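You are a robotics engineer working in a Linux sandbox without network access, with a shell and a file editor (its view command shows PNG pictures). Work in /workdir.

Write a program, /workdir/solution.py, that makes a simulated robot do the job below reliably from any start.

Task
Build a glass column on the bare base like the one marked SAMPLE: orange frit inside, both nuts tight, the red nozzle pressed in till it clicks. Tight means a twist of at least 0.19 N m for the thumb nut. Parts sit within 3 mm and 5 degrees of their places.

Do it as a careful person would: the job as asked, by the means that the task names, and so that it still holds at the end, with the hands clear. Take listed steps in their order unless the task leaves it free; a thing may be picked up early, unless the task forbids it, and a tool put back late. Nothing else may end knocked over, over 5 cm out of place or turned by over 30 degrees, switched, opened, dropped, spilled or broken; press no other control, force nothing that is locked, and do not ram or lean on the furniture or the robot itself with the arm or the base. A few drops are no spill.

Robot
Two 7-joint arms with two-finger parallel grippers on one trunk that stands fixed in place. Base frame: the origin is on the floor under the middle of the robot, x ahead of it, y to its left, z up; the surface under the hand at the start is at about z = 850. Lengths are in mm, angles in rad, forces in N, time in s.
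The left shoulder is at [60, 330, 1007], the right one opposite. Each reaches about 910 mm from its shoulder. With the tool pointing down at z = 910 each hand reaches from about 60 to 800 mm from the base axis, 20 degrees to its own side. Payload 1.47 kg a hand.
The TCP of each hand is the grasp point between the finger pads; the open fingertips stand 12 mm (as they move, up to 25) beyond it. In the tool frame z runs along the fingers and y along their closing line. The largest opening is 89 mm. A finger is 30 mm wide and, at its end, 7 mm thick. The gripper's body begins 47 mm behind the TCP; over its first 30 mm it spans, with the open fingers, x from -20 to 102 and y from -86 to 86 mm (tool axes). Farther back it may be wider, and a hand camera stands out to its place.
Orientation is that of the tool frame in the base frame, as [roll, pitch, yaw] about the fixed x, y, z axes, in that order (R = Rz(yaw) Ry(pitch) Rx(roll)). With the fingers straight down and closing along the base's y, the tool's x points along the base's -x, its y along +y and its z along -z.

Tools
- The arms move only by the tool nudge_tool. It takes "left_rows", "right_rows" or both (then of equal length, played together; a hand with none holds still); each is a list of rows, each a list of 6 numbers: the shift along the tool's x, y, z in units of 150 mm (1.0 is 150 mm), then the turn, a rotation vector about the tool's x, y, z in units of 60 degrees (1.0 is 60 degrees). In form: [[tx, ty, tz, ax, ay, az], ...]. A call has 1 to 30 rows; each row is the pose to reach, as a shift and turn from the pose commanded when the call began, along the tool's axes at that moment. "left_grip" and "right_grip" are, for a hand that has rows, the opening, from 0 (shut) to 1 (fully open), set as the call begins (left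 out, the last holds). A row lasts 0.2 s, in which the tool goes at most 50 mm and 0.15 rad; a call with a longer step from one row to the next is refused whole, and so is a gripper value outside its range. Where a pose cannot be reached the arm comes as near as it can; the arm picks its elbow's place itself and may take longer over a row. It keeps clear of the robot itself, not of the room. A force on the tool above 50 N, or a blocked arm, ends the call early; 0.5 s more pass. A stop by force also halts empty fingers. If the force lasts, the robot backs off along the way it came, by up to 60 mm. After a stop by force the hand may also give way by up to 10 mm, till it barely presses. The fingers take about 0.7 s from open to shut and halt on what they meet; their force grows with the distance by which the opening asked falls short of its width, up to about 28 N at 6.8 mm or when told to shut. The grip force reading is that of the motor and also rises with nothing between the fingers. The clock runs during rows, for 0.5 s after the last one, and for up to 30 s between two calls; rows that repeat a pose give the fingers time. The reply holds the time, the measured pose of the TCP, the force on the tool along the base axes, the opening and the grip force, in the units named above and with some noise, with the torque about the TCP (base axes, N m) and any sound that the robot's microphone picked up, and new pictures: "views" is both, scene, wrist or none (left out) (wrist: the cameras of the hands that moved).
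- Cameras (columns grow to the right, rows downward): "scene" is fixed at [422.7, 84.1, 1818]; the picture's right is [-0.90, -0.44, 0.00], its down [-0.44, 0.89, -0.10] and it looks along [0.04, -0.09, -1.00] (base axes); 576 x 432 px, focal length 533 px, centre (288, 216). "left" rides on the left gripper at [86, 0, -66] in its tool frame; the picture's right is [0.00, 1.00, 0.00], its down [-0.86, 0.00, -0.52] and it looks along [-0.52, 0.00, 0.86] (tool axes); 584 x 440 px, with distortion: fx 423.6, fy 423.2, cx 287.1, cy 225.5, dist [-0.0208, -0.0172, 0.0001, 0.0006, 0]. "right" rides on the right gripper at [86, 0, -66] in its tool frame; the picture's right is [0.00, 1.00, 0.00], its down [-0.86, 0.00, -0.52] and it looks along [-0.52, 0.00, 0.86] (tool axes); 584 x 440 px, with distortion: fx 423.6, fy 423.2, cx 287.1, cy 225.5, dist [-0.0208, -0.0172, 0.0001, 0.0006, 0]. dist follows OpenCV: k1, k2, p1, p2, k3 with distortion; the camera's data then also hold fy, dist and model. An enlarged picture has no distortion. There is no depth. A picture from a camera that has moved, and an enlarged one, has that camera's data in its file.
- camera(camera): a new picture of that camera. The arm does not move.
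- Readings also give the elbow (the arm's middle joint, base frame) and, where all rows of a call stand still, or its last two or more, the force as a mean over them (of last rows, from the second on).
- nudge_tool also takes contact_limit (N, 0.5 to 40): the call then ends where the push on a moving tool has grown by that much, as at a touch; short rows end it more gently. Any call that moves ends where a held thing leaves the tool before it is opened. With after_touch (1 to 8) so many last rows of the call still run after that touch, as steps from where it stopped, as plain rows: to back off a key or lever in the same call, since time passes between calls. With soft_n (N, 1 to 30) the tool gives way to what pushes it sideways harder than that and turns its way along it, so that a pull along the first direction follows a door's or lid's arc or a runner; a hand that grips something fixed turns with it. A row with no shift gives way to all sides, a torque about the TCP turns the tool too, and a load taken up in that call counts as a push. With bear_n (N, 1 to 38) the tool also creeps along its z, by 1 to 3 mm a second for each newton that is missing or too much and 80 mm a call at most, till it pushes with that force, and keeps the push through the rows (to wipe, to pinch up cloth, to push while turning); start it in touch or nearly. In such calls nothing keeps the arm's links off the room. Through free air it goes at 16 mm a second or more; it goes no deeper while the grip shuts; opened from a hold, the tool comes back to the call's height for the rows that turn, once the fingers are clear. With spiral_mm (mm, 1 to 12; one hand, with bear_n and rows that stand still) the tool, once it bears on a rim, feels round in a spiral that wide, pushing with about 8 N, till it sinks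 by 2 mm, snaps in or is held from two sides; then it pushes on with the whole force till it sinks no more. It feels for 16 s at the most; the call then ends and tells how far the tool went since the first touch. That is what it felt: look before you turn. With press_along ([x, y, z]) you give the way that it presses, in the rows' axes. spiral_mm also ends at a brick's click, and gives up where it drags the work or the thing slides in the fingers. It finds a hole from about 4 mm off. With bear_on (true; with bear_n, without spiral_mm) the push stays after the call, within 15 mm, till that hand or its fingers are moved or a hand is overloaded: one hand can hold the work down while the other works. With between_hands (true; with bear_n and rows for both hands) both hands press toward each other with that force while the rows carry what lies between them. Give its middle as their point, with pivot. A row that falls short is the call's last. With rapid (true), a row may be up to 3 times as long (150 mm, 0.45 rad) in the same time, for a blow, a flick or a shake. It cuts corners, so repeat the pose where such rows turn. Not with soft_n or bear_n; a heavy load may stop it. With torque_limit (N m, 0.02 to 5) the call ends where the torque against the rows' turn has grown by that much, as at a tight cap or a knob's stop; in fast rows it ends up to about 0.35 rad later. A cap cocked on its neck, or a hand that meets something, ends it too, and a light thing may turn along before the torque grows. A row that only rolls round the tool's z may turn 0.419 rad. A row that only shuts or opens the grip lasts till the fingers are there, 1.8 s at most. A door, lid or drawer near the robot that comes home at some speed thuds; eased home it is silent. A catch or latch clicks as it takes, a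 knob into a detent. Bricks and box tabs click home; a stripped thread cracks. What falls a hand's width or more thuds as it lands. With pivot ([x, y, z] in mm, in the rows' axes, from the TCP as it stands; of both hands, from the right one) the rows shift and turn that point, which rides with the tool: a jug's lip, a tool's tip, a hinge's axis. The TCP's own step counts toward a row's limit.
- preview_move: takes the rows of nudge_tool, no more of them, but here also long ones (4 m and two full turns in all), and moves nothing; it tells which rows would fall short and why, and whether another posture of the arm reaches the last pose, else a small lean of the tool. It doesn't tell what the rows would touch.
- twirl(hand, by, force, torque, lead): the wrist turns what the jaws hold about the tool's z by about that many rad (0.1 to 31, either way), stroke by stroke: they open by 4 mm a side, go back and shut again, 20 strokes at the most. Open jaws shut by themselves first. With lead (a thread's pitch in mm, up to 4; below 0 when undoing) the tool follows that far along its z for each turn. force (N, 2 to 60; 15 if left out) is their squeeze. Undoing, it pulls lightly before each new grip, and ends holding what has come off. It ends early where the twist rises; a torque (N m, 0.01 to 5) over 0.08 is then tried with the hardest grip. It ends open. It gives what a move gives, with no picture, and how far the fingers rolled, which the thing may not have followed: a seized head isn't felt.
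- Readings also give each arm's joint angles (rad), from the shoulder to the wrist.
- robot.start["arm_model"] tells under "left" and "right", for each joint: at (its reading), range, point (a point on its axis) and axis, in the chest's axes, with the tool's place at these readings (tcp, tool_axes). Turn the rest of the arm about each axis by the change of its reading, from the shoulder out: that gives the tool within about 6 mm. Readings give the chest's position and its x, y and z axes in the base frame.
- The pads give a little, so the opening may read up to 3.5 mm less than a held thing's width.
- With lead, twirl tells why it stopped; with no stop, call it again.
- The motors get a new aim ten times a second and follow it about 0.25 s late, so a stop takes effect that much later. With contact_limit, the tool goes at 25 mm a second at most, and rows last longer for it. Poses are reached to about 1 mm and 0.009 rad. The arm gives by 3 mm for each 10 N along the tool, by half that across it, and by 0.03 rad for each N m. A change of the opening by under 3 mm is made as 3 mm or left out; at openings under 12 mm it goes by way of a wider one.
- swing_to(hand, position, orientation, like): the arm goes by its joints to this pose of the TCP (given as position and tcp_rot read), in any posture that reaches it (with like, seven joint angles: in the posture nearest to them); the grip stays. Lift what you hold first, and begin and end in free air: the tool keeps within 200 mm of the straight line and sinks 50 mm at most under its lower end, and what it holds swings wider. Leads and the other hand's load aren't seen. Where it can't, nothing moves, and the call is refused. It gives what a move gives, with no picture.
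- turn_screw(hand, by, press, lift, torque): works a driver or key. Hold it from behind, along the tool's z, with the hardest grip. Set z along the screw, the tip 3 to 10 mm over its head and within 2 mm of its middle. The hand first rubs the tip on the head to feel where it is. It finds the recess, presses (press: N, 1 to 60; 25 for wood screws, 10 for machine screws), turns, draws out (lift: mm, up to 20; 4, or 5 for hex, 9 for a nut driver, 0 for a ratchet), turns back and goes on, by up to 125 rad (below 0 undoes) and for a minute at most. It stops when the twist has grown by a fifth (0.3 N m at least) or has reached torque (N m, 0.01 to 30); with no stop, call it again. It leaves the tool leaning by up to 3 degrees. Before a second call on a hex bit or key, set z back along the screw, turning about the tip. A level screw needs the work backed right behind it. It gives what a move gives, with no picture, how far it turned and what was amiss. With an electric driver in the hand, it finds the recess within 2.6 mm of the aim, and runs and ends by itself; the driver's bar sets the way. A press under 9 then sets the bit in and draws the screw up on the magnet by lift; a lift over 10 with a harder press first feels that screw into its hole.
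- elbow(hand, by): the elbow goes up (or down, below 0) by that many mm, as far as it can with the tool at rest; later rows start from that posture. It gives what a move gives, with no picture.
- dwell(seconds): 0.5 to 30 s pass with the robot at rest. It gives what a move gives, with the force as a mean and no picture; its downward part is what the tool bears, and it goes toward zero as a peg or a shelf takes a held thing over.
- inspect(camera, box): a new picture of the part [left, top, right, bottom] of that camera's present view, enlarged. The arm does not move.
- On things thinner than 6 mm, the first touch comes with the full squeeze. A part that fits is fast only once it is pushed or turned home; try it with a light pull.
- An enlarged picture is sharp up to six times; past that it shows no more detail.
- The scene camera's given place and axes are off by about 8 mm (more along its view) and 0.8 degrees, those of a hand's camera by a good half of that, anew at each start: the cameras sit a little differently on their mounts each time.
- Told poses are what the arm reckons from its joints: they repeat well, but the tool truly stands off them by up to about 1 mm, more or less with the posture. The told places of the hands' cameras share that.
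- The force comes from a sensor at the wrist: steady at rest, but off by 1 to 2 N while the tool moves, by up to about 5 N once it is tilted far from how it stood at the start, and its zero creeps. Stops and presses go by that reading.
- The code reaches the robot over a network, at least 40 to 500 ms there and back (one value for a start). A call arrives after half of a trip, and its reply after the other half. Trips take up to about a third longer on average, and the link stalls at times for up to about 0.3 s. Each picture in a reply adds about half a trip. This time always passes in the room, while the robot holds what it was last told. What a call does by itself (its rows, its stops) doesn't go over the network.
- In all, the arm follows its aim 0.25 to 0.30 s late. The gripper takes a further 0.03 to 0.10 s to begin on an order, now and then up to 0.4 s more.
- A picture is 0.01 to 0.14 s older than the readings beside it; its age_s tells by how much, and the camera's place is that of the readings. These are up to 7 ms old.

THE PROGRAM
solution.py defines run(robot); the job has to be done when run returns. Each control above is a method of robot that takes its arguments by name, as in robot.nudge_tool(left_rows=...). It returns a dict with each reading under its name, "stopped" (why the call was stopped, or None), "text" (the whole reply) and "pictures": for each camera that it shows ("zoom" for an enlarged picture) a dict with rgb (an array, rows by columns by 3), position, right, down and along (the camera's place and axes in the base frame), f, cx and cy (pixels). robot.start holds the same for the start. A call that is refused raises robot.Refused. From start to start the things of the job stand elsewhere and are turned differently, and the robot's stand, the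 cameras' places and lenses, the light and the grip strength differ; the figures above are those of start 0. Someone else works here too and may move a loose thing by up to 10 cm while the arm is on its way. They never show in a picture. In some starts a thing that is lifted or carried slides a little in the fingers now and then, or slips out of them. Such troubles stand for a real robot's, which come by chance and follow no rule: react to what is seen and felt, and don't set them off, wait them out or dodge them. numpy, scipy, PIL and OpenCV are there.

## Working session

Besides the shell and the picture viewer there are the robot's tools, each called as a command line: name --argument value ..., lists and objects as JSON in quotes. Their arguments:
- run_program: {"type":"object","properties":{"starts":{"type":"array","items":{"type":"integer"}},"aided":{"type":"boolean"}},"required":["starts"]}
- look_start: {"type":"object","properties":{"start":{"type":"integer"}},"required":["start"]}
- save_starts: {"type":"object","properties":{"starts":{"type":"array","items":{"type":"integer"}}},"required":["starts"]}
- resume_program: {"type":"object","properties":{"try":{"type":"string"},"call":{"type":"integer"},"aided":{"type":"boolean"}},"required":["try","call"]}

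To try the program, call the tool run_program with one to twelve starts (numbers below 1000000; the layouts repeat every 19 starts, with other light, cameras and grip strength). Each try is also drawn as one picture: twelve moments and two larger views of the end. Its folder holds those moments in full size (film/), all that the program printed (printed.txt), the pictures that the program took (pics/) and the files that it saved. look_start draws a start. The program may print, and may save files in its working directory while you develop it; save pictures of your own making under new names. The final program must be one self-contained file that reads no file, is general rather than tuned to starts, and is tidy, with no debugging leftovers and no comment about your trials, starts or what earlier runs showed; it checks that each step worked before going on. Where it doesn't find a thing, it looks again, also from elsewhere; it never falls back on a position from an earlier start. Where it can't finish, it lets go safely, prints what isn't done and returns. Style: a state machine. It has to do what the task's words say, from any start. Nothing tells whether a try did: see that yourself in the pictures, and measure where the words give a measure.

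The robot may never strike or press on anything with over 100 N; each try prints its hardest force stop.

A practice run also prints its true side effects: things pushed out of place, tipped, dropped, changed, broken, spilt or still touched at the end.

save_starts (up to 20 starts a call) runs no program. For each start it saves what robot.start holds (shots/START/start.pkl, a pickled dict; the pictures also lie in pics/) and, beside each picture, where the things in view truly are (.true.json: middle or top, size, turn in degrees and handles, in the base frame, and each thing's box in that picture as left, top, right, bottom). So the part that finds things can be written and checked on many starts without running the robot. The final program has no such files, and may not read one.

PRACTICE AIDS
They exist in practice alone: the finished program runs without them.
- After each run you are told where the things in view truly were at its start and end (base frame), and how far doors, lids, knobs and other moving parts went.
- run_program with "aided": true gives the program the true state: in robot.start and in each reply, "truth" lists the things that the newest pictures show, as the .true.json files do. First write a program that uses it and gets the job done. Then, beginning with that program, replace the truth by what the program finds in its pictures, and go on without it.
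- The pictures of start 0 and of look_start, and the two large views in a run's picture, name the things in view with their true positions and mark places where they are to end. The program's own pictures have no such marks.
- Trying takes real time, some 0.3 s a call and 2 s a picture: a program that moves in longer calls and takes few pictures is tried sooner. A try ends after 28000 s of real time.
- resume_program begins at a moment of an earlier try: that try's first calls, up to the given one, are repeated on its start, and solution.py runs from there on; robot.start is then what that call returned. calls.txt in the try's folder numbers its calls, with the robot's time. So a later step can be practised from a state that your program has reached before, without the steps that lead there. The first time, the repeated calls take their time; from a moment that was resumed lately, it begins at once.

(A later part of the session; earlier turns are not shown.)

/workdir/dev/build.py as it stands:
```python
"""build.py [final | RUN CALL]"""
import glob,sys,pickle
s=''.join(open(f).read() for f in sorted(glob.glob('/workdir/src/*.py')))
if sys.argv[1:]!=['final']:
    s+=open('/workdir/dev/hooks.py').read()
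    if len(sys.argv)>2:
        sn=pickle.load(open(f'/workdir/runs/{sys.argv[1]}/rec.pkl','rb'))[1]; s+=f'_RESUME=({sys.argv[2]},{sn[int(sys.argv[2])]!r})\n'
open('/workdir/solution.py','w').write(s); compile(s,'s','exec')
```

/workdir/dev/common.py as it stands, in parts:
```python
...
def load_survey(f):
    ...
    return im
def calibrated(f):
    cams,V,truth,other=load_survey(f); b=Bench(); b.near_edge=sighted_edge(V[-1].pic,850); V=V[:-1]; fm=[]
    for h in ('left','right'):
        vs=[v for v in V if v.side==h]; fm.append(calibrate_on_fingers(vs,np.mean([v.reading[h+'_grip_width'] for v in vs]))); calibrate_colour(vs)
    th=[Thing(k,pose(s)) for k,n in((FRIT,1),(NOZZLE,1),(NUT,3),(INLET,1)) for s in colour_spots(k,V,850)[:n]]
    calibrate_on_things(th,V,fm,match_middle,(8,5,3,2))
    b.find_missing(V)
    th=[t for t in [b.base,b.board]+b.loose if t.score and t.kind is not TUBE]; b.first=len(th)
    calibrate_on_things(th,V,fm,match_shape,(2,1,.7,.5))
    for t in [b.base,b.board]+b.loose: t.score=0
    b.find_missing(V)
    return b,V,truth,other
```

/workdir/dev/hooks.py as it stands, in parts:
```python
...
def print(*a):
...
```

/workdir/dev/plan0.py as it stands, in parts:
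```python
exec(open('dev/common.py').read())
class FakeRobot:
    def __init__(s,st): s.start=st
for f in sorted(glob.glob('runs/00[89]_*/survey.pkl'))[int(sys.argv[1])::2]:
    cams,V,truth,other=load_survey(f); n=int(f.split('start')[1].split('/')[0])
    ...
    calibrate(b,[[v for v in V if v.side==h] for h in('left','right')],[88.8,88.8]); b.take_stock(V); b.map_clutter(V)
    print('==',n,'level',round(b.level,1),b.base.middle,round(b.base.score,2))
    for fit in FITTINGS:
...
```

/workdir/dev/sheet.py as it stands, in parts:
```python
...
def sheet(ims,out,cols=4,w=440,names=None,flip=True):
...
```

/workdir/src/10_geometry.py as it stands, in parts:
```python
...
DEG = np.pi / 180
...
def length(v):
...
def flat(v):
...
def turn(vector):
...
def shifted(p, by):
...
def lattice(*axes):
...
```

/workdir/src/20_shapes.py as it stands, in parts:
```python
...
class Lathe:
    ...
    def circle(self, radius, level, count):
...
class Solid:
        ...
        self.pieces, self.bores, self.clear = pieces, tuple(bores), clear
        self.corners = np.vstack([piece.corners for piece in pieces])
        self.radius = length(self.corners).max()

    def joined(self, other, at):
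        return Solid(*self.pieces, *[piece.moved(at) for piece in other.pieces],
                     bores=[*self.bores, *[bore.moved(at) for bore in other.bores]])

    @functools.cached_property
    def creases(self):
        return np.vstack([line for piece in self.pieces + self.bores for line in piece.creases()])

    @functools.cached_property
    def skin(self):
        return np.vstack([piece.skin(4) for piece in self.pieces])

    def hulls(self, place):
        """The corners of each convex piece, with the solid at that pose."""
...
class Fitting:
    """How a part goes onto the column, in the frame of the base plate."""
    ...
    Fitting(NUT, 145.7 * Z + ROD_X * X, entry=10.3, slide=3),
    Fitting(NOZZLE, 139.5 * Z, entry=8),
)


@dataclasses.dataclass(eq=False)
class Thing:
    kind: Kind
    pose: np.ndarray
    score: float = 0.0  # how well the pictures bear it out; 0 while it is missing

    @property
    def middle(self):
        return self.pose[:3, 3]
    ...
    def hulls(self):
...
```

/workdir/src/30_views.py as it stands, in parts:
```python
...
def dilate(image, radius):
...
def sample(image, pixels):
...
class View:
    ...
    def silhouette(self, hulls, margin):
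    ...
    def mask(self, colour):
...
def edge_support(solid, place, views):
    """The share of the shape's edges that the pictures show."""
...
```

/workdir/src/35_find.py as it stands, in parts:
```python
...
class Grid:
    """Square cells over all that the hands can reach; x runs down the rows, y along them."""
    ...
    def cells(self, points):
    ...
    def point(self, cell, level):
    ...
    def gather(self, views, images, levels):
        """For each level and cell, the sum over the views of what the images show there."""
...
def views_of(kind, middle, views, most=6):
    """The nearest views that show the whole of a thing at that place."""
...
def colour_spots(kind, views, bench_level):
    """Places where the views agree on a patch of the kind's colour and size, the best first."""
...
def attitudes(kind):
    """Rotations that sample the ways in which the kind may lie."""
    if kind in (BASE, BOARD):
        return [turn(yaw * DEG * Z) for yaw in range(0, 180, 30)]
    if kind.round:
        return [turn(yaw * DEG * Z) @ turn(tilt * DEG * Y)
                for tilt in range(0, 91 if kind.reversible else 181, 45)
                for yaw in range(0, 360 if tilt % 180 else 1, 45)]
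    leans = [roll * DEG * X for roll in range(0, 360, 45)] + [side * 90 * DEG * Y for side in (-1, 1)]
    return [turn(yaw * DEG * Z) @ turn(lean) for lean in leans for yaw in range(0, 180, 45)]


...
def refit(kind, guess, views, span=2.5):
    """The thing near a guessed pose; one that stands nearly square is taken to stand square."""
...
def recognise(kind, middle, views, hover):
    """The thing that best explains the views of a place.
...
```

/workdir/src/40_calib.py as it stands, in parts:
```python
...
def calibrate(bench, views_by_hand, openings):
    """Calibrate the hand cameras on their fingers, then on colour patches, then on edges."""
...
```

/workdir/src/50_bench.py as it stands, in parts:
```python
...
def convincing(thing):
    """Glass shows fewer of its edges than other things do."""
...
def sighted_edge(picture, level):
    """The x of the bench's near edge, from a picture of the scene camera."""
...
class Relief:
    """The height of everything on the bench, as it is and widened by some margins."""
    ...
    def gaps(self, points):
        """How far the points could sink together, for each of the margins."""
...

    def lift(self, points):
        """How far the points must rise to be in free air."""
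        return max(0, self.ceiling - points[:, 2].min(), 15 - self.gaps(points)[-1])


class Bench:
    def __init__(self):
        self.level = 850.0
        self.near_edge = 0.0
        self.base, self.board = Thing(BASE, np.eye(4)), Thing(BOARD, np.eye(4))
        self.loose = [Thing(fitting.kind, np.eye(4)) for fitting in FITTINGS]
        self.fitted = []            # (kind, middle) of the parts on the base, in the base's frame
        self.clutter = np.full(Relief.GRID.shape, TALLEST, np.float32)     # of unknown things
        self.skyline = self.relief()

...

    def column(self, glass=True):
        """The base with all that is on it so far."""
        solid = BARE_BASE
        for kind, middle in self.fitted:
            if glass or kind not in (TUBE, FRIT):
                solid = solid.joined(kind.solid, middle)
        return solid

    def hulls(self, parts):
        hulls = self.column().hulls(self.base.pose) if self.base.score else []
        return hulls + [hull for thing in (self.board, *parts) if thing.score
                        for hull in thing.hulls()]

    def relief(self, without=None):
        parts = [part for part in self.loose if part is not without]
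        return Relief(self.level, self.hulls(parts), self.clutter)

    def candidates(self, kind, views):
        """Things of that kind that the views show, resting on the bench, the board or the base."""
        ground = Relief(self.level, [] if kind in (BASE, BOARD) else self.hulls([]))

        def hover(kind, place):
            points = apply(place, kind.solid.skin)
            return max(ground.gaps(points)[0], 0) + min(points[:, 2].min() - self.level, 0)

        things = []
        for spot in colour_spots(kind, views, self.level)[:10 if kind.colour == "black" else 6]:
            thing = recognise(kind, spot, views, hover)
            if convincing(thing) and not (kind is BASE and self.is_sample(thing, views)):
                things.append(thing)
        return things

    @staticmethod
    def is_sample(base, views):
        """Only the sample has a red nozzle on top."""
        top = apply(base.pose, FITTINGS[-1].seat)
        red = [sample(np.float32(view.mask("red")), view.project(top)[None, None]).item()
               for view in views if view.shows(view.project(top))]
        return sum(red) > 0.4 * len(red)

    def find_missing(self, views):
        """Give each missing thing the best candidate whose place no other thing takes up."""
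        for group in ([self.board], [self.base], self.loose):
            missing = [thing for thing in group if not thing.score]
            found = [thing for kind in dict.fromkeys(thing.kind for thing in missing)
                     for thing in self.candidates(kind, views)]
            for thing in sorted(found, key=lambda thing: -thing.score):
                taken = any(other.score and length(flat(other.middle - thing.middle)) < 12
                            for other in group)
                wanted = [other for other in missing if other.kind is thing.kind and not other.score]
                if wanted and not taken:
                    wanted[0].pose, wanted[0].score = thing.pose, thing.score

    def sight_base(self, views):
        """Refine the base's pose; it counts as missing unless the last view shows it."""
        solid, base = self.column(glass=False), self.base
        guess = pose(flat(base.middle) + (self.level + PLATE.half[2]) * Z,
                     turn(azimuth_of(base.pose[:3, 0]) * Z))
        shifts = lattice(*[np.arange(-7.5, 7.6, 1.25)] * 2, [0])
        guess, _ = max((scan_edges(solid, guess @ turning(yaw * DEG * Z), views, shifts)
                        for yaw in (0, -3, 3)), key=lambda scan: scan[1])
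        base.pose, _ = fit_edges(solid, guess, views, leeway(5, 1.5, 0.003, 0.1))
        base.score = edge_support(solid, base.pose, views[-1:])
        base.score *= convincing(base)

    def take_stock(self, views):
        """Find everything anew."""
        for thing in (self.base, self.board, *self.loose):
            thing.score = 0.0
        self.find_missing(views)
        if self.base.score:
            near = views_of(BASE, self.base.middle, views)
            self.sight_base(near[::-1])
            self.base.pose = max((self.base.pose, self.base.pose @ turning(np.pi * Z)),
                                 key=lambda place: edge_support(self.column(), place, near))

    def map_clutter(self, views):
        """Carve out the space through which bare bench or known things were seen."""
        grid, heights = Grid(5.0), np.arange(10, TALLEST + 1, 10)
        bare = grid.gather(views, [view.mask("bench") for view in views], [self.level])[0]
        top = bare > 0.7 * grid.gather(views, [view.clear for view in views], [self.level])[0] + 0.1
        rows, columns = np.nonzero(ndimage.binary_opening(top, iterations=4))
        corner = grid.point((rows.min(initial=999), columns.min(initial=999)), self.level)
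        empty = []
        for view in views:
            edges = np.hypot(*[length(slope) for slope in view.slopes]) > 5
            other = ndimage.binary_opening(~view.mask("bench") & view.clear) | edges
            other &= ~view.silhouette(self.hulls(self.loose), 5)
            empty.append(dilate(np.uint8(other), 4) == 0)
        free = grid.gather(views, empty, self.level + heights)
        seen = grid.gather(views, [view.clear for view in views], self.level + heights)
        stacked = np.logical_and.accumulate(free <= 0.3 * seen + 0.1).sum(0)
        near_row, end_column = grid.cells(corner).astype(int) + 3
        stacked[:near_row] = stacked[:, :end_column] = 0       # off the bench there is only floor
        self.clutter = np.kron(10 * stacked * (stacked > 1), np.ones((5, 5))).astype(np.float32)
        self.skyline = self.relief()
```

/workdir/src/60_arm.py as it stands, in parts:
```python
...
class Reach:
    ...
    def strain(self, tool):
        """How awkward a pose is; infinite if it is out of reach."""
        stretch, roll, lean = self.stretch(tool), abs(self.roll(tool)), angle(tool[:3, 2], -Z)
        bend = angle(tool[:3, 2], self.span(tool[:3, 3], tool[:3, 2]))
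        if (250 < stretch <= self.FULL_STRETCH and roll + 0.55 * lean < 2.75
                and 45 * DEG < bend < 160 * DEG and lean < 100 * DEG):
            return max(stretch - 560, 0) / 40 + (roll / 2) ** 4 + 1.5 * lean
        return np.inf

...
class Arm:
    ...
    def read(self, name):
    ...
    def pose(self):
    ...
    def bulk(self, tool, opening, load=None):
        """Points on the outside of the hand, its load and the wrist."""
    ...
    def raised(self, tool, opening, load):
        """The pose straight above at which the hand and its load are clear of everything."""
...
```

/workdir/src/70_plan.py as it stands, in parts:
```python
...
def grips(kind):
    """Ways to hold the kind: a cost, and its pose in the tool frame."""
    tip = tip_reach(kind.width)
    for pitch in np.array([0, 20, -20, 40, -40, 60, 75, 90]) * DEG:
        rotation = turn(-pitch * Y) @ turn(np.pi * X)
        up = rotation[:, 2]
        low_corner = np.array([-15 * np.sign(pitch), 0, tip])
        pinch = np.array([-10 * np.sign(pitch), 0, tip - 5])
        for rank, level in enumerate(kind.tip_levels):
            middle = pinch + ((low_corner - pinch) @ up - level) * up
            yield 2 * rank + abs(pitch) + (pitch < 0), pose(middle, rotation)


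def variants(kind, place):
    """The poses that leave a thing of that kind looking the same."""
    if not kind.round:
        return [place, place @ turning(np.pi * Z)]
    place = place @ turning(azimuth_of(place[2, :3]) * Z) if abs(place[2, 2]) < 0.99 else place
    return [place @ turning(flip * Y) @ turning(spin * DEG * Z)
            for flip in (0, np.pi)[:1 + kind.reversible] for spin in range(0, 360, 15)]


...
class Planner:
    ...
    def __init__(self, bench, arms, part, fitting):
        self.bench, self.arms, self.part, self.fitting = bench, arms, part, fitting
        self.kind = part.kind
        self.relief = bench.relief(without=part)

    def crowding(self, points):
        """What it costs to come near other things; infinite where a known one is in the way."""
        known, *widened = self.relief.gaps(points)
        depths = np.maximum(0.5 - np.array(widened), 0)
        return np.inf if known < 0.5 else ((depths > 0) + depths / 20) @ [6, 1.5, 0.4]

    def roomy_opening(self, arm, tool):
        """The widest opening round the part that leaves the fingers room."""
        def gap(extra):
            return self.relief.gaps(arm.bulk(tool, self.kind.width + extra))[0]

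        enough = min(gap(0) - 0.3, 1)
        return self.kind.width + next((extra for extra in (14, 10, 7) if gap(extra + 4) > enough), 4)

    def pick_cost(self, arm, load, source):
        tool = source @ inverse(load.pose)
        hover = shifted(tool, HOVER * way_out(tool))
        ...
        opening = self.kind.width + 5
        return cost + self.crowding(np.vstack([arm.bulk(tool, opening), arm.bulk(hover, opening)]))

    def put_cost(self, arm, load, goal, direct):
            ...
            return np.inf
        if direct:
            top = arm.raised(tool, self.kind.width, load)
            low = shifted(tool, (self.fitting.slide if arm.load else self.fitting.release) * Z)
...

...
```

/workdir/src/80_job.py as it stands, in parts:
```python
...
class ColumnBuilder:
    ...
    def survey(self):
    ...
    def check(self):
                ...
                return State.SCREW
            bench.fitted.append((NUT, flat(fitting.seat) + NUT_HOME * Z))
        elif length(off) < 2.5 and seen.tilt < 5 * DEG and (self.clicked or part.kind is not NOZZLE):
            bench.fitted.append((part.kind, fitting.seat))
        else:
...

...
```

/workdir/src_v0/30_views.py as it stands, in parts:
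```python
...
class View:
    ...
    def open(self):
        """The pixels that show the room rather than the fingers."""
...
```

```bash
cd /workdir && cat > dev/cache0.py <<'EOF'
exec(open('dev/common.py').read())
for f in sorted(glob.glob('runs/00[89]_*/survey.pkl'))[int(sys.argv[1])::2]:
    cams,V,truth,other=load_survey(f); b=Bench(); b.near_edge=sighted_edge(V[-1].pic,850); V=V[:-1]
    calibrate(b,[[v for v in V if v.side==h] for h in('left','right')],[88.8,88.8]); b.take_stock(V)
    pickle.dump(({h:c.__dict__ for h,c in cams.items()},b.level,b.near_edge,[(t.pose,t.score) for t in [b.base,b.board]+b.loose]),open(f.replace('survey','cal'),'wb'))
EOF
python3 - <<'EOF'
p='/workdir/dev/common.py'; s=open(p).read()
s=s[:s.index('def calibrated')]+'''def calibrated(f,b=None):
    cams,V,truth,other=load_survey(f); b=b or Bench(); C,b.level,b.near_edge,T=pickle.load(open(f.replace('survey','cal'),'rb'))
    for h in C: cams[h].__dict__.update(C[h])
    for t,(p,s) in zip([b.base,b.board]+b.loose,T): t.pose,t.score=p,s
    return b,V[:-1],truth,other
def relief_image(b,other=()):
    r=b.relief(); im=cv2.applyColorMap(np.uint8(np.clip(r.heights[...,1]-850,0,255)),cv2.COLORMAP_TURBO)[...,::-1].copy()
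    for t in other:
        c=Relief.GRID.cells(np.array(t['centre'],float))[::-1]; cv2.circle(im,tuple(map(int,c)),int(min(t['size'][:2])/2),(255,255,255),2); cv2.putText(im,str(int(t['centre'][2]+t['size'][2]/2-850)),tuple(map(int,c)),0,.9,(255,255,255),2)
    return im[100:800,50:1200]
'''
open(p,'w').write(s)
EOF
(python3 dev/cache0.py 0 & python3 dev/cache0.py 1; wait)
cat > dev/rel0.py <<'EOF'
exec(open('dev/common.py').read())
ims=[]
for n in sys.argv[1:]:
    b,V,truth,other=calibrated(glob.glob(f'runs/00[89]_start{n}/survey.pkl')[0]); b.map_clutter(V); ims.append(relief_image(b,other))
sheet(ims,'v/a.png',2,780,flip=False)
EOF
python3 dev/rel0.py 0 10 16 18; python3 - <<'EOF'
exec(open('/workdir/dev/common.py').read())
b,V,truth,other=calibrated('/workdir/runs/008_start10/survey.pkl'); ims=[]
for view in V[:6]:
    edges = np.hypot(*[length(slope) for slope in view.slopes]) > 5
    o = ndimage.binary_opening(~view.mask("bench") & view.clear) | edges
    o &= ~view.silhouette(b.hulls(b.loose), 5)
    im=view.rgb.copy(); im[o]=im[o]*.5+[127,0,127]; ims.append(im)
sheet(ims,'/workdir/v/b.png',3,500)
EOF
```

```text
(no output)
```

View /workdir/v/a.png

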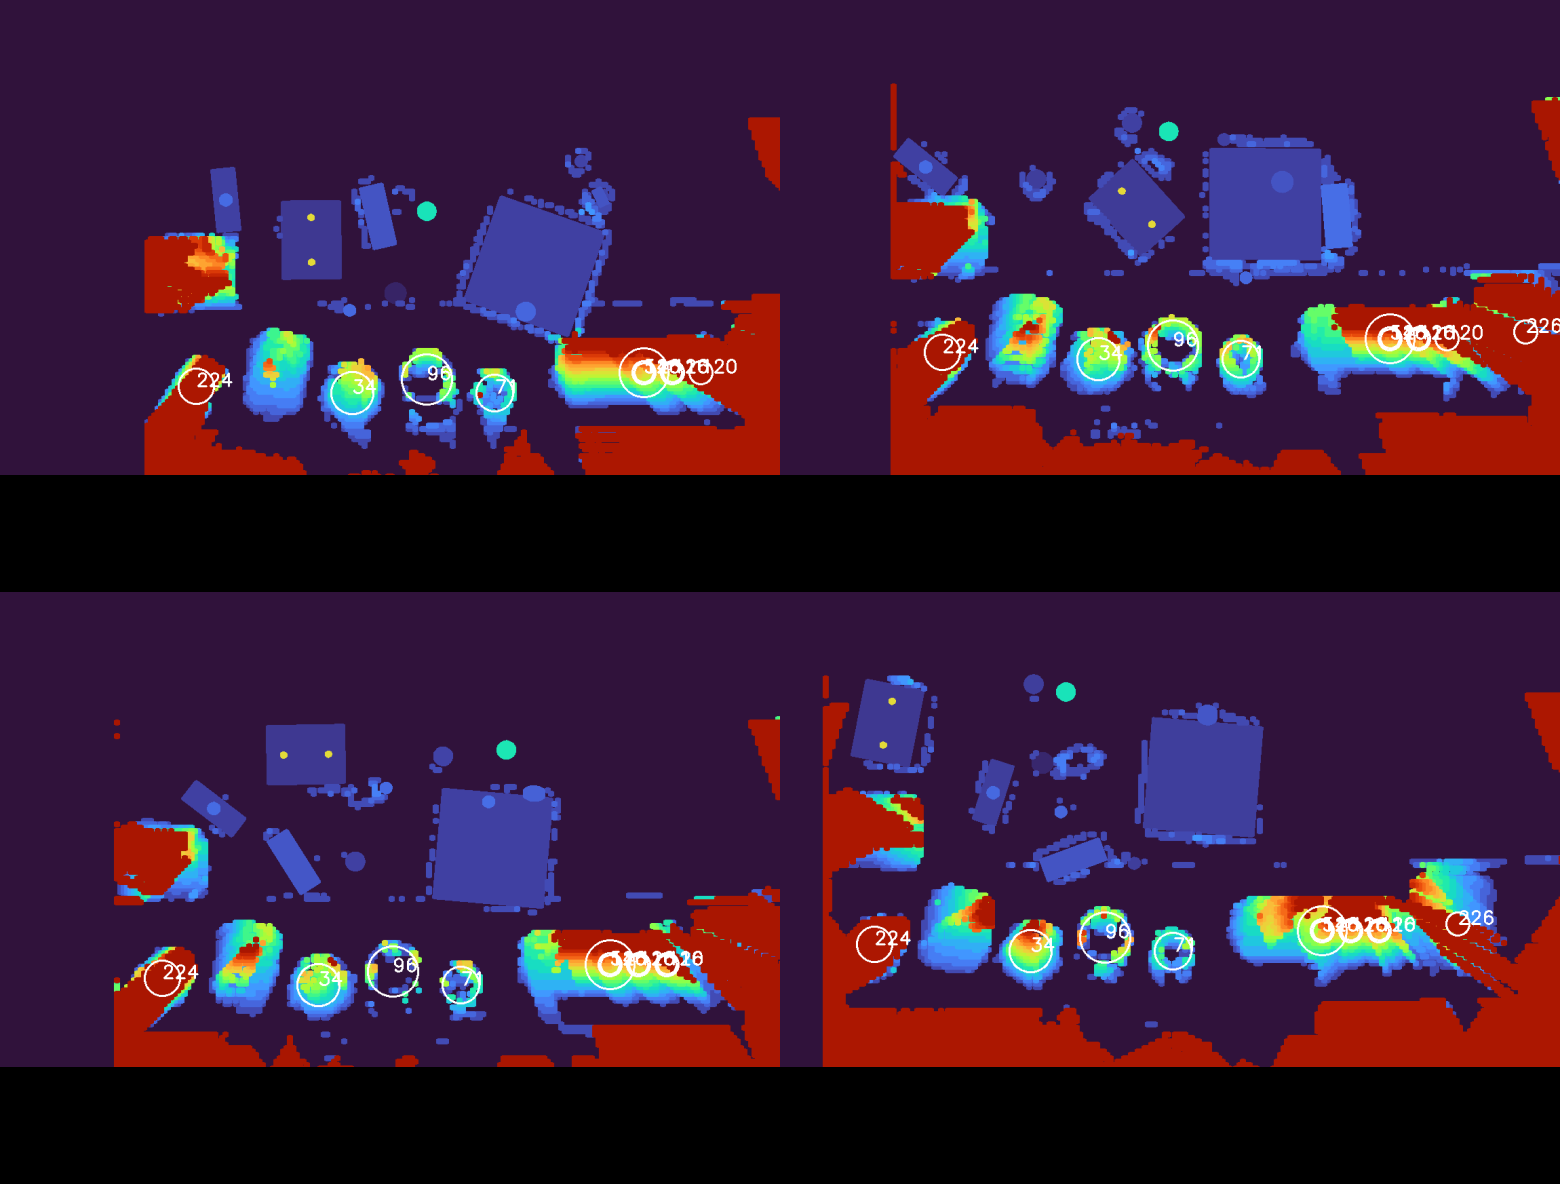

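View /workdir/v/b.png

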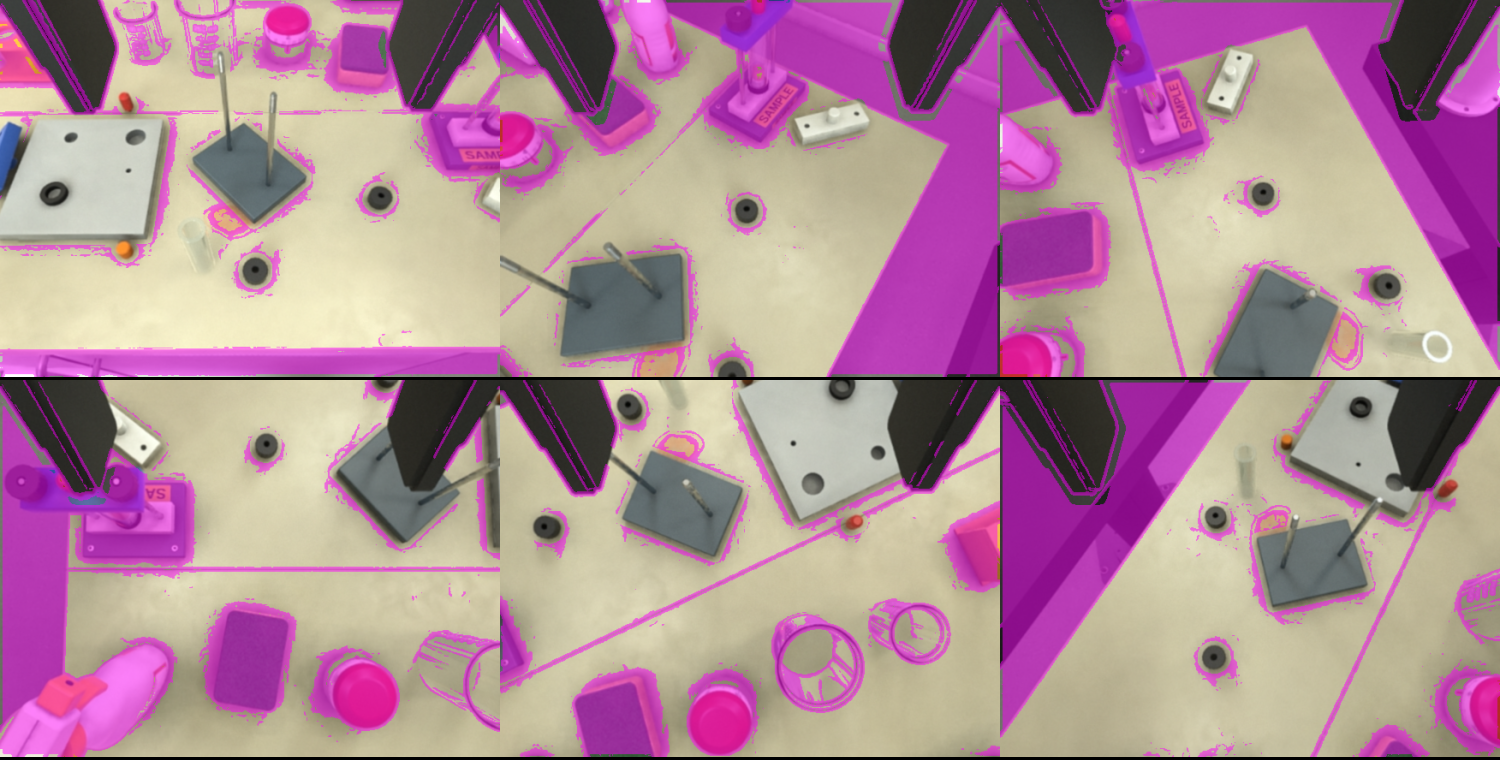

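```bash
cd /workdir && cat > dev/ed.py <<'EOF'
def sub(name,*pairs):
    import glob
    p=glob.glob(f'/workdir/src/{name}*')[0] if name[0].isdigit() else name; s=open(p).read()
    for a,b in zip(pairs[::2],pairs[1::2]):
        assert s.count(a)==1,(s.count(a),a)
        s=s.replace(a,b)
    open(p,'w').write(s)
def cut(name,a,b,new):
    """replace from a up to (not including) b"""
    import glob
    p=glob.glob(f'/workdir/src/{name}*')[0] if name[0].isdigit() else name; s=open(p).read()
    assert s.count(a)==1,(s.count(a),a)
    i=s.index(a); j=s.index(b,i+1) if b else len(s)
    open(p,'w').write(s[:i]+new+s[j:])
EOF
python3 - <<'EOF'
exec(open('/workdir/dev/ed.py').read())
sub('20','''    Fitting(NOZZLE, 139.5 * Z, entry=8),
)
''','''    Fitting(NOZZLE, 139.5 * Z, entry=8),
)


def assembly(fittings):
    """The base with those parts on it."""
    solid = BARE_BASE
    for fitting in fittings:
        middle = flat(fitting.seat) + NUT_HOME * Z if fitting.kind is NUT else fitting.seat
        solid = solid.joined(fitting.kind.solid, middle)
    return solid
''')
sub('50','''        self.base, self.board = Thing(BASE, np.eye(4)), Thing(BOARD, np.eye(4))
''','''        self.base, self.sample, self.board = (Thing(kind, np.eye(4)) for kind in (BASE, BASE, BOARD))
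''','''        self.fitted = []            # (kind, middle) of the parts on the base, in the base's frame
''','''        self.fitted = []            # the fittings that are done
''','''            if convincing(thing) and not (kind is BASE and self.is_sample(thing, views)):
''','''            if convincing(thing):
''','''        solid, base = self.column(glass=False), self.base
''','''        base = self.base
        solid = assembly(fitting for fitting in self.fitted if fitting.kind not in (TUBE, FRIT))
''','edge_support(self.column(), place, near)','edge_support(assembly(self.fitted), place, near)')
cut('50','    def column(self','    def relief(','''    def hulls(self, parts):
        hulls = [hull for thing in (self.board, *parts) if thing.score for hull in thing.hulls()]
        for base, fittings in ((self.base, self.fitted), (self.sample, FITTINGS)):
            hulls += assembly(fittings).hulls(base.pose) if base.score else []
        return hulls

''')
cut('50','    def find_missing','    def sight_base','''    @staticmethod
    def assign(things, candidates):
        """Give each thing the best candidate of its kind whose place no other one takes up."""
        for found in sorted(candidates, key=lambda found: -found.score):
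            taken = any(thing.score and length(flat(thing.middle - found.middle)) < 12
                        for thing in things)
            wanted = [thing for thing in things if thing.kind is found.kind and not thing.score]
            if wanted and not taken:
                wanted[0].pose, wanted[0].score = found.pose, found.score

''')
cut('50','        for thing in (self.base, self.board, *self.loose):','        if self.base.score:\n            near','''        for thing in (self.base, self.sample, self.board, *self.loose):
            thing.score = 0.0
        self.assign([self.board], self.candidates(BOARD, views))
        bases = self.candidates(BASE, views)
        self.assign([self.sample], [base for base in bases if self.is_sample(base, views)])
        self.assign([self.base], [base for base in bases if not self.is_sample(base, views)])
''')
sub('50','''place, near))
''','''place, near))
        kinds = dict.fromkeys(part.kind for part in self.loose)
        self.assign(self.loose, [found for kind in kinds for found in self.candidates(kind, views)])
''','astype(int) + 3','astype(int) + 4','''        self.clutter = np.kron(10 * stacked * (stacked > 1), np.ones''','''        solid = dilate(np.uint8(stacked > 4), 2) * (stacked > 1)      # shadows and stains stay low
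        self.clutter = np.kron(10 * stacked * solid, np.ones''','''        return Relief(self.level, self.hulls(parts), self.clutter)
''','''        return Relief(self.level, self.hulls(without), self.clutter)
''','''        parts = [part for part in self.loose if part is not without]
''','','def relief(self, without=None)','def relief(self, without=())','self.hulls([]))','self.hulls(self.loose))','view.silhouette(self.hulls(self.loose), 5)','view.silhouette(self.hulls(), 7)')
cut('50','    def hulls(self, parts)','    def relief(','''    def hulls(self, without=()):
        shapes = [(self.base, assembly(self.fitted)), (self.sample, assembly(FITTINGS))]
        shapes += [(thing, thing.kind.solid) for thing in (self.board, *self.loose)]
        return [hull for thing, solid in shapes if thing.score and thing not in without
                for hull in solid.hulls(thing.pose)]

''')
sub('80','bench.fitted.append((NUT, flat(fitting.seat) + NUT_HOME * Z))','bench.fitted.append(fitting)','bench.fitted.append((part.kind, fitting.seat))','bench.fitted.append(fitting)')
cut('70','    for pitch in np.array','def variants','''    for pitch in np.array([0, 20, -20, 40, -40, 60, 75, 90, 105, 120]) * DEG:
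        rotation = turn(-pitch * Y) @ turn(np.pi * X)
        up = rotation[:, 2]
        cost = 3 * abs(pitch) + 2 * (pitch != 0) + (pitch < 0)
        low_corner = np.array([-15 * np.sign(pitch), 0, tip])
        pinch = np.array([-10 * np.sign(pitch), 0, tip - 5])
        for rank, level in enumerate(kind.tip_levels):
            yield cost + rank, pose(pinch + ((low_corner - pinch) @ up - level) * up, rotation)
        yield cost + 8, pose((tip - 3) * Z - (kind.tip_levels[0] + 5) * up, rotation)


''')
cut('70','        self.relief = bench.relief','    def roomy_opening','''        self.relief = bench.relief(without=[part])
        self.surroundings = bench.relief(without=[part, bench.base])

''')
sub('70','''        return cost + self.crowding(np.vstack([arm.bulk(tool, opening), arm.bulk(hover, opening)]))
''','''        return cost + self.relief.crowding(np.vstack([arm.bulk(shifted(tool, 1.5 * Z), opening),
                                                      arm.bulk(hover, opening)]))
''')
cut('70','        if direct:\n            top','    @functools','''        if not direct:
            return (arm.reach.strain(shifted(tool, HOVER * Z))
                    + self.relief.crowding(arm.bulk(shifted(tool, Z), self.kind.width + 5, load)))
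        low = shifted(tool, (self.fitting.slide if arm.load else self.fitting.release) * Z)
        shut, opened = (arm.bulk(low, self.kind.width + extra) for extra in (0, 10))
        if self.relief.gaps(shut)[0] < 0:
            return np.inf
        return (arm.reach.strain(arm.raised(tool, self.kind.width, load))
                + 2 * (self.relief.gaps(opened)[0] < 0) + self.surroundings.crowding(opened))

''')
sub('50','''    def lift(self, points):''','''    def crowding(self, points):
        """What it costs to come near things; infinite where a known one is in the way."""
        known, *widened = np.maximum(-self.gaps(points), 0)
        return np.inf if known else (np.sign(widened) + np.divide(widened, 20)) @ [3, 1, 0.3]

    def lift(self, points):''')
sub('60','max(stretch - 560, 0) / 40','max(stretch - 560, 0) / 60')
sub('/workdir/dev/plan0.py','''; b.near_edge=sighted_edge(V[-1].pic,850); V=V[:-1]
    calibrate(b,[[v for v in V if v.side==h] for h in('left','right')],[88.8,88.8]); b.take''','''
    b,V,_,_=calibrated(f,b); b.take''','round(b.base.score,2))',"round(b.base.score,2),'sample',b.sample.middle,round(b.sample.score,2))",
'''        if t:
''','''        if t and t.direct and abs(t.load.pose[0,2])<.01 and P.pick_cost(t.arm,t.load,t.source)+P.put_cost(t.arm,t.load,t.goal,t.direct)<5: pass
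        elif t:
''')
EOF
(python3 dev/plan0.py 0 > v/p0.txt 2>&1 & python3 dev/plan0.py 1 > v/p1.txt 2>&1; wait); cat v/p0.txt v/p1.txt
```

```text
== 0 level 849.9 [ 553.65 -140.94  856.77] 0.57 sample [0. 0. 0.] 0.0
  outlet block tilt   0 left True pitch 60 [-5.5 -0.  17. ] pick 2.2 put 1.6 open 14 14 0.1s
Traceback (most recent call last):
  File "/workdir/dev/plan0.py", line 10, in <module>
    t0=time.time(); part=max((p for p in b.loose if p.kind is fit.kind),key=lambda p:p.tilt); P=Planner(b,j.arms,part,fit); H=P.holds(); t=P.to_column(H) or P.to_bench(H)
                                                                                                ~~~~~~~^^^^^^^^^^^^^^^^^^^
  File "/workdir/src/70_plan.py", line 53, in __init__
    self.relief = bench.relief(without=[part])
                  ~~~~~~~~~~~~^^^^^^^^^^^^^^^^
  File "/workdir/src/50_bench.py", line 82, in relief
    return Relief(self.level, self.hulls(without), self.clutter)
                              ~~~~~~~~~~^^^^^^^^^
  File "/workdir/src/50_bench.py", line 76, in hulls
    shapes = [(self.base, assembly(self.fitted)), (self.sample, assembly(FITTINGS))]
                          ~~~~~~~~^^^^^^^^^^^^^
  File "/workdir/src/20_shapes.py", line 232, in assembly
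    middle = flat(fitting.seat) + NUT_HOME * Z if fitting.kind is NUT else fitting.seat
                                                  ^^^^^^^^^^^^
AttributeError: 'tuple' object has no attribute 'kind'
== 10 level 850.0 [506.28 -73.9  857.47] 0.41 sample [0. 0. 0.] 0.0
  outlet block tilt   0 right True pitch 0 [ 0.  -0.  12.6] pick 44.2 put 0.0 open 14 14 0.1s
Traceback (most recent call last):
  File "/workdir/dev/plan0.py", line 10, in <module>
    t0=time.time(); part=max((p for p in b.loose if p.kind is fit.kind),key=lambda p:p.tilt); P=Planner(b,j.arms,part,fit); H=P.holds(); t=P.to_column(H) or P.to_bench(H)
                                                                                                ~~~~~~~^^^^^^^^^^^^^^^^^^^
  File "/workdir/src/70_plan.py", line 53, in __init__
    self.relief = bench.relief(without=[part])
                  ~~~~~~~~~~~~^^^^^^^^^^^^^^^^
  File "/workdir/src/50_bench.py", line 82, in relief
    return Relief(self.level, self.hulls(without), self.clutter)
                              ~~~~~~~~~~^^^^^^^^^
  File "/workdir/src/50_bench.py", line 76, in hulls
    shapes = [(self.base, assembly(self.fitted)), (self.sample, assembly(FITTINGS))]
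                          ~~~~~~~~^^^^^^^^^^^^^
  File "/workdir/src/20_shapes.py", line 232, in assembly
    middle = flat(fitting.seat) + NUT_HOME * Z if fitting.kind is NUT else fitting.seat
                                                  ^^^^^^^^^^^^
AttributeError: 'tuple' object has no attribute 'kind'
```

```bash
cd /workdir && sed -i 's/b.fitted.append((fit.kind.*$/b.fitted.append(fit)/' dev/plan0.py && python3 - <<'EOF'
exec(open('/workdir/dev/common.py').read())
ims=[]
for n in (10,0):
    b,V,truth,other=calibrated(f'/workdir/runs/008_start{n}/survey.pkl')
    for s in colour_spots(BASE,V,850)[:6]:
        t=recognise(BASE,s,V,lambda k,p:p[2,3]-857); print(s,t.middle,round(t.score,2),len(views_of(BASE,s,V)))
    for view in V[1:4]:
        im=view.rgb.copy(); o=view.mask('slate'); im[o]=im[o]*.5+[127,0,127]; ims.append(im)
sheet(ims,'/workdir/v/b.png',3,500)
EOF
```

```text
[506.25 -73.75 865.98] [506.95 -74.33 856.55] 0.51 6
[ 558.75 -321.25  864.03] [ 558.75 -321.25  864.03] 0.0 3
[ 518.75 -413.75  870.46] [ 518.75 -413.75  870.46] 0.0 3
[ 546.25 -138.75  865.98] [ 553.32 -140.98  856.75] 0.58 6
[ 618.75 -281.25  864.23] [ 619.35 -299.    857.27] 0.07 4
```

View /workdir/v/b.png

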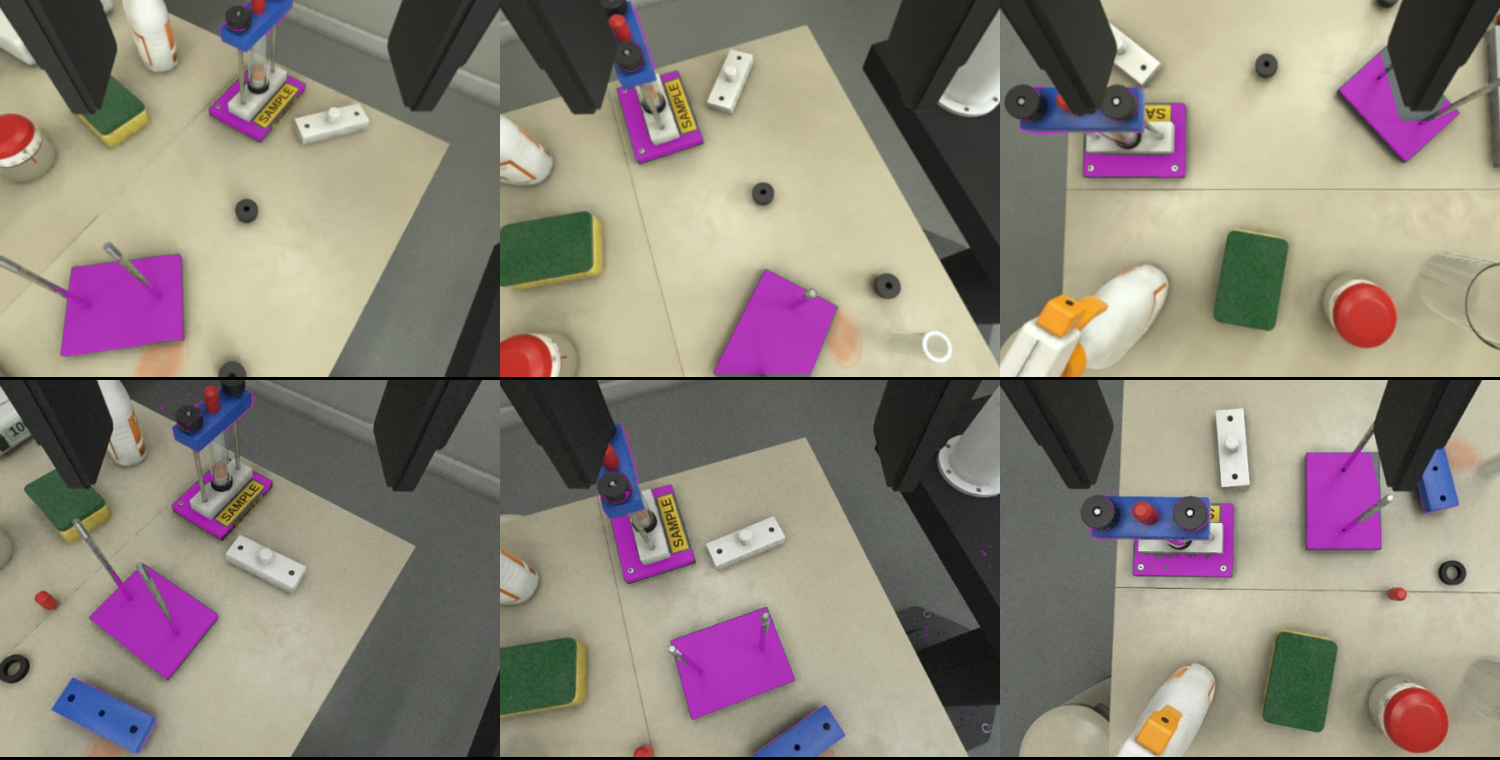

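```bash
cd /workdir && python3 - <<'EOF'
exec(open('/workdir/dev/ed.py').read())
sub('35','''    if kind in (BASE, BOARD):
        return [turn(yaw * DEG * Z) for yaw in range(0, 180, 30)]
''','')
open('/workdir/src/35_find.py','a').write('''

def find_slabs(kind, views, bench_level):
    """Plates of that kind lying on the bench, told by their rims: the rest may be covered."""
    grid, half = Grid(2.5), kind.solid.pieces[0].half
    top = [bench_level + 1.5 * half[2]]
    votes = (grid.gather(views, [view.mask(kind.colour) for view in views], top)[0]
             / (grid.gather(views, [view.clear for view in views], top)[0] + 0.5))
    offsets = grid.step * lattice(*[np.arange(-55, 56)] * 2, [0])
    rotations, scores = [turn(yaw * DEG * Z) for yaw in range(0, 180, 3)], []
    for rotation in rotations:
        depth = (half - abs(offsets @ rotation))[:, :2].min(1).reshape(111, 111)
        rim, beyond = abs(depth - 5) < 5, abs(depth + 6) < 5
        scores.append(cv2.filter2D(votes, -1, rim / rim.sum() - beyond / beyond.sum()))
    best, turned = np.max(scores, axis=0), np.argmax(scores, axis=0)
    slabs = []
    for cell in np.argwhere((best == ndimage.maximum_filter(best, 45)) & (best > 0.25)):
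        guess = pose(grid.point(cell, bench_level + half[2]), rotations[turned[tuple(cell)]])
        slabs.append(refit(kind, guess, views_of(kind, guess[:3, 3], views), 4))
    return slabs
''')
sub('50','self.candidates(BOARD, views)','find_slabs(BOARD, views, self.level)','self.candidates(BASE, views)','find_slabs(BASE, views, self.level)','[] if kind in (BASE, BOARD) else self.hulls','self.hulls','if wanted and not taken:','if wanted and not taken and convincing(found):')
cut('50','        things = []\n        for spot','    @staticmethod\n    def is_s','''        spots = colour_spots(kind, views, self.level)[:10 if kind.colour == "black" else 6]
        return [recognise(kind, spot, views, hover) for spot in spots]

''')
sub('/workdir/dev/plan0.py',"round(b.sample.score,2))","round(b.sample.score,2),'board',b.board.middle,round(b.board.score,2))")
EOF
(python3 dev/plan0.py 0 > v/p0.txt 2>&1 & python3 dev/plan0.py 1 > v/p1.txt 2>&1; wait); cat v/p0.txt v/p1.txt
```

```text
== 0 level 849.9 [ 553.66 -140.94  856.77] 0.57 sample [ 600.58 -320.88  857.13] 0.62 board [592.63 188.05 857.54] 0.71
  outlet block tilt   0 left True pitch 60 [-5.5 -0.  17. ] pick 2.2 put 1.6 open 14 14 0.1s
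  seal ring    tilt   0 left True pitch 60 [-13.8   0.   21.9] pick 1.6 put 3.6 open 14 4 1.2s
  frit         tilt   0 right True pitch 20 [-11.7   0.   24.6] pick 0.5 put 0.5 open 14 14 1.0s
  thumb nut    tilt  89 left True pitch 90 [-11.    0.   19.9] pick 13.3 put 2.6 open 14 14 0.7s
  thumb nut    tilt   0 left True pitch 20 [-10.8   0.   22.2] pick 0.5 put 0.6 open 14 14 0.7s
== 13 level 850.3 [ 603.31 -223.82  856.48] 0.42 sample [ 648.48 -370.66  856.29] 0.53 board [601.8  113.74 858.33] 0.72
  seal ring    tilt   0 right True pitch 60 [-13.8   0.   21.9] pick 1.7 put 3.6 open 14 4 1.3s
  frit         tilt  90 left True pitch 90 [-13.5   0.   20. ] pick 0.8 put 2.6 open 14 4 0.8s
  thumb nut    tilt   0 right True pitch 20 [-12.9   0.   27.8] pick 0.9 put 0.5 open 14 14 1.0s
  nozzle       tilt   0 right True pitch 20 [-12.5   0.   26.9] pick 0.6 put 0.5 open 14 4 0.6s
== 16 level 850.9 [ 439.76 -148.95  856.69] 0.61 sample [ 598.64 -368.37  856.52] 0.54 board [577.97 126.56 858.11] 0.65
  outlet block tilt   0 right True pitch 0 [ 0.  -0.  12.6] pick 6.5 put 0.1 open 14 14 0.1s
  seal ring    tilt  63 right True pitch 75 [-13.5   0.   20.7] pick 4.9 put 2.1 open 14 14 0.9s
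== 2 level 850.0 [ 560.08 -380.92  857.09] 0.7 sample [0. 0. 0.] 0.0 board [666.25  72.56 857.61] 0.77
  outlet block tilt   0 right True pitch 0 [ 0.  -0.  12.6] pick 19.3 put 2.4 open 14 14 0.1s
  seal ring    tilt   0 right True pitch 60 [-13.8   0.   21.9] pick 1.6 put 3.6 open 14 4 1.2s
  glass tube   tilt   0 right True pitch 20 [-17.3   0.   40. ] pick 0.9 put 0.5 open 14 14 0.6s
  thumb nut    tilt  90 left False pitch 120 [-8.1 -0.  21. ] pick 20.3 put 0.8 open 4 14 0.4s
  thumb nut    tilt   0 right True pitch 20 [-11.8   0.   25. ] pick 4.6 put 0.5 open 14 14 1.0s
== 12 level 849.9 [ 436.96 -174.5   856.59] 0.65 sample [0. 0. 0.] 0.0 board [533.98 119.61 857.43] 0.7
  outlet block tilt   0 right True pitch 0 [ 0.  -0.  12.6] pick 14.2 put 0.3 open 14 14 0.1s
  seal ring    tilt   0 left True pitch 60 [-13.8   0.   21.9] pick 1.7 put 11.4 open 14 4 1.4s
  nozzle       tilt  95 left True pitch 90 [-19.   0.  20.] pick 20.6 put 2.6 open 14 7 0.5s
== 10 level 850.0 [506.29 -73.9  857.46] 0.41 sample [ 548.3  -369.5   856.31] 0.54 board [501.   115.72 858.03] 0.73
  outlet block tilt   0 right True pitch 0 [ 0.  -0.  12.6] pick 41.9 put 0.0 open 14 14 0.1s
  seal ring    tilt   0 right True pitch 75 [-13.5   0.   20.7] pick 2.3 put 2.0 open 14 14 1.4s
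  frit         tilt   0 left True pitch 20 [-12.5   0.   26.9] pick 0.9 put 0.5 open 14 10 1.2s
== 15 level 850.0 [ 610.01 -125.12  856.33] 0.68 sample [ 649.18 -269.77  856.26] 0.59 board [545.24 171.97 856.49] 0.76
  seal ring    tilt   0 right True pitch 60 [-13.8   0.   21.9] pick 1.6 put 3.6 open 14 4 1.0s
  inlet block  tilt   0 right True pitch 40 [-13.9   0.   24.2] pick 1.3 put 1.2 open 14 14 0.2s
  thumb nut    tilt   0 right True pitch 20 [-10.8   0.   22.2] pick 2.1 put 0.5 open 14 14 0.6s
== 18 level 849.5 [ 393.42 -441.41  856.02] 0.51 sample [0. 0. 0.] 0.0 board [473.13  23.9  857.29] 0.71
  outlet block tilt   0 right True pitch 0 [ 0.  -0.  12.6] pick 0.0 put 31.6 open 14 14 0.1s
  seal ring    tilt   0 right True pitch 60 [-13.8   0.   21.9] pick 2.4 put 3.7 open 14 4 1.2s
  inlet block  tilt   0 right True pitch 0 [-0.   0.  23.6] pick 1.7 put 16.6 open 14 14 0.2s
== 8 level 848.5 [ 422.84 -223.92  855.72] 0.49 sample [0. 0. 0.] 0.0 board [461.83  38.95 857.07] 0.67
  seal ring    tilt   0 left True pitch 60 [-13.8   0.   21.9] pick 2.5 put 3.7 open 14 4 1.2s
  frit         tilt   0 left True pitch 40 [-15.2   0.   26.1] pick 2.7 put 1.0 open 14 14 1.0s
  nozzle       tilt   0 right True pitch -20 [12.5  0.  26.9] pick 0.6 put 0.5 open 14 4 1.1s
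```

```bash
cd /workdir && sed -i 's/\[0, 20, -20, 40, -40, 60, 75, 90, 105, 120\]/[0, 20, -20, 35, -35, 48, -48, 60, 75, 90, 105, 120]/' src/70_plan.py && python3 dev/build.py
```

```text
(no output)
```

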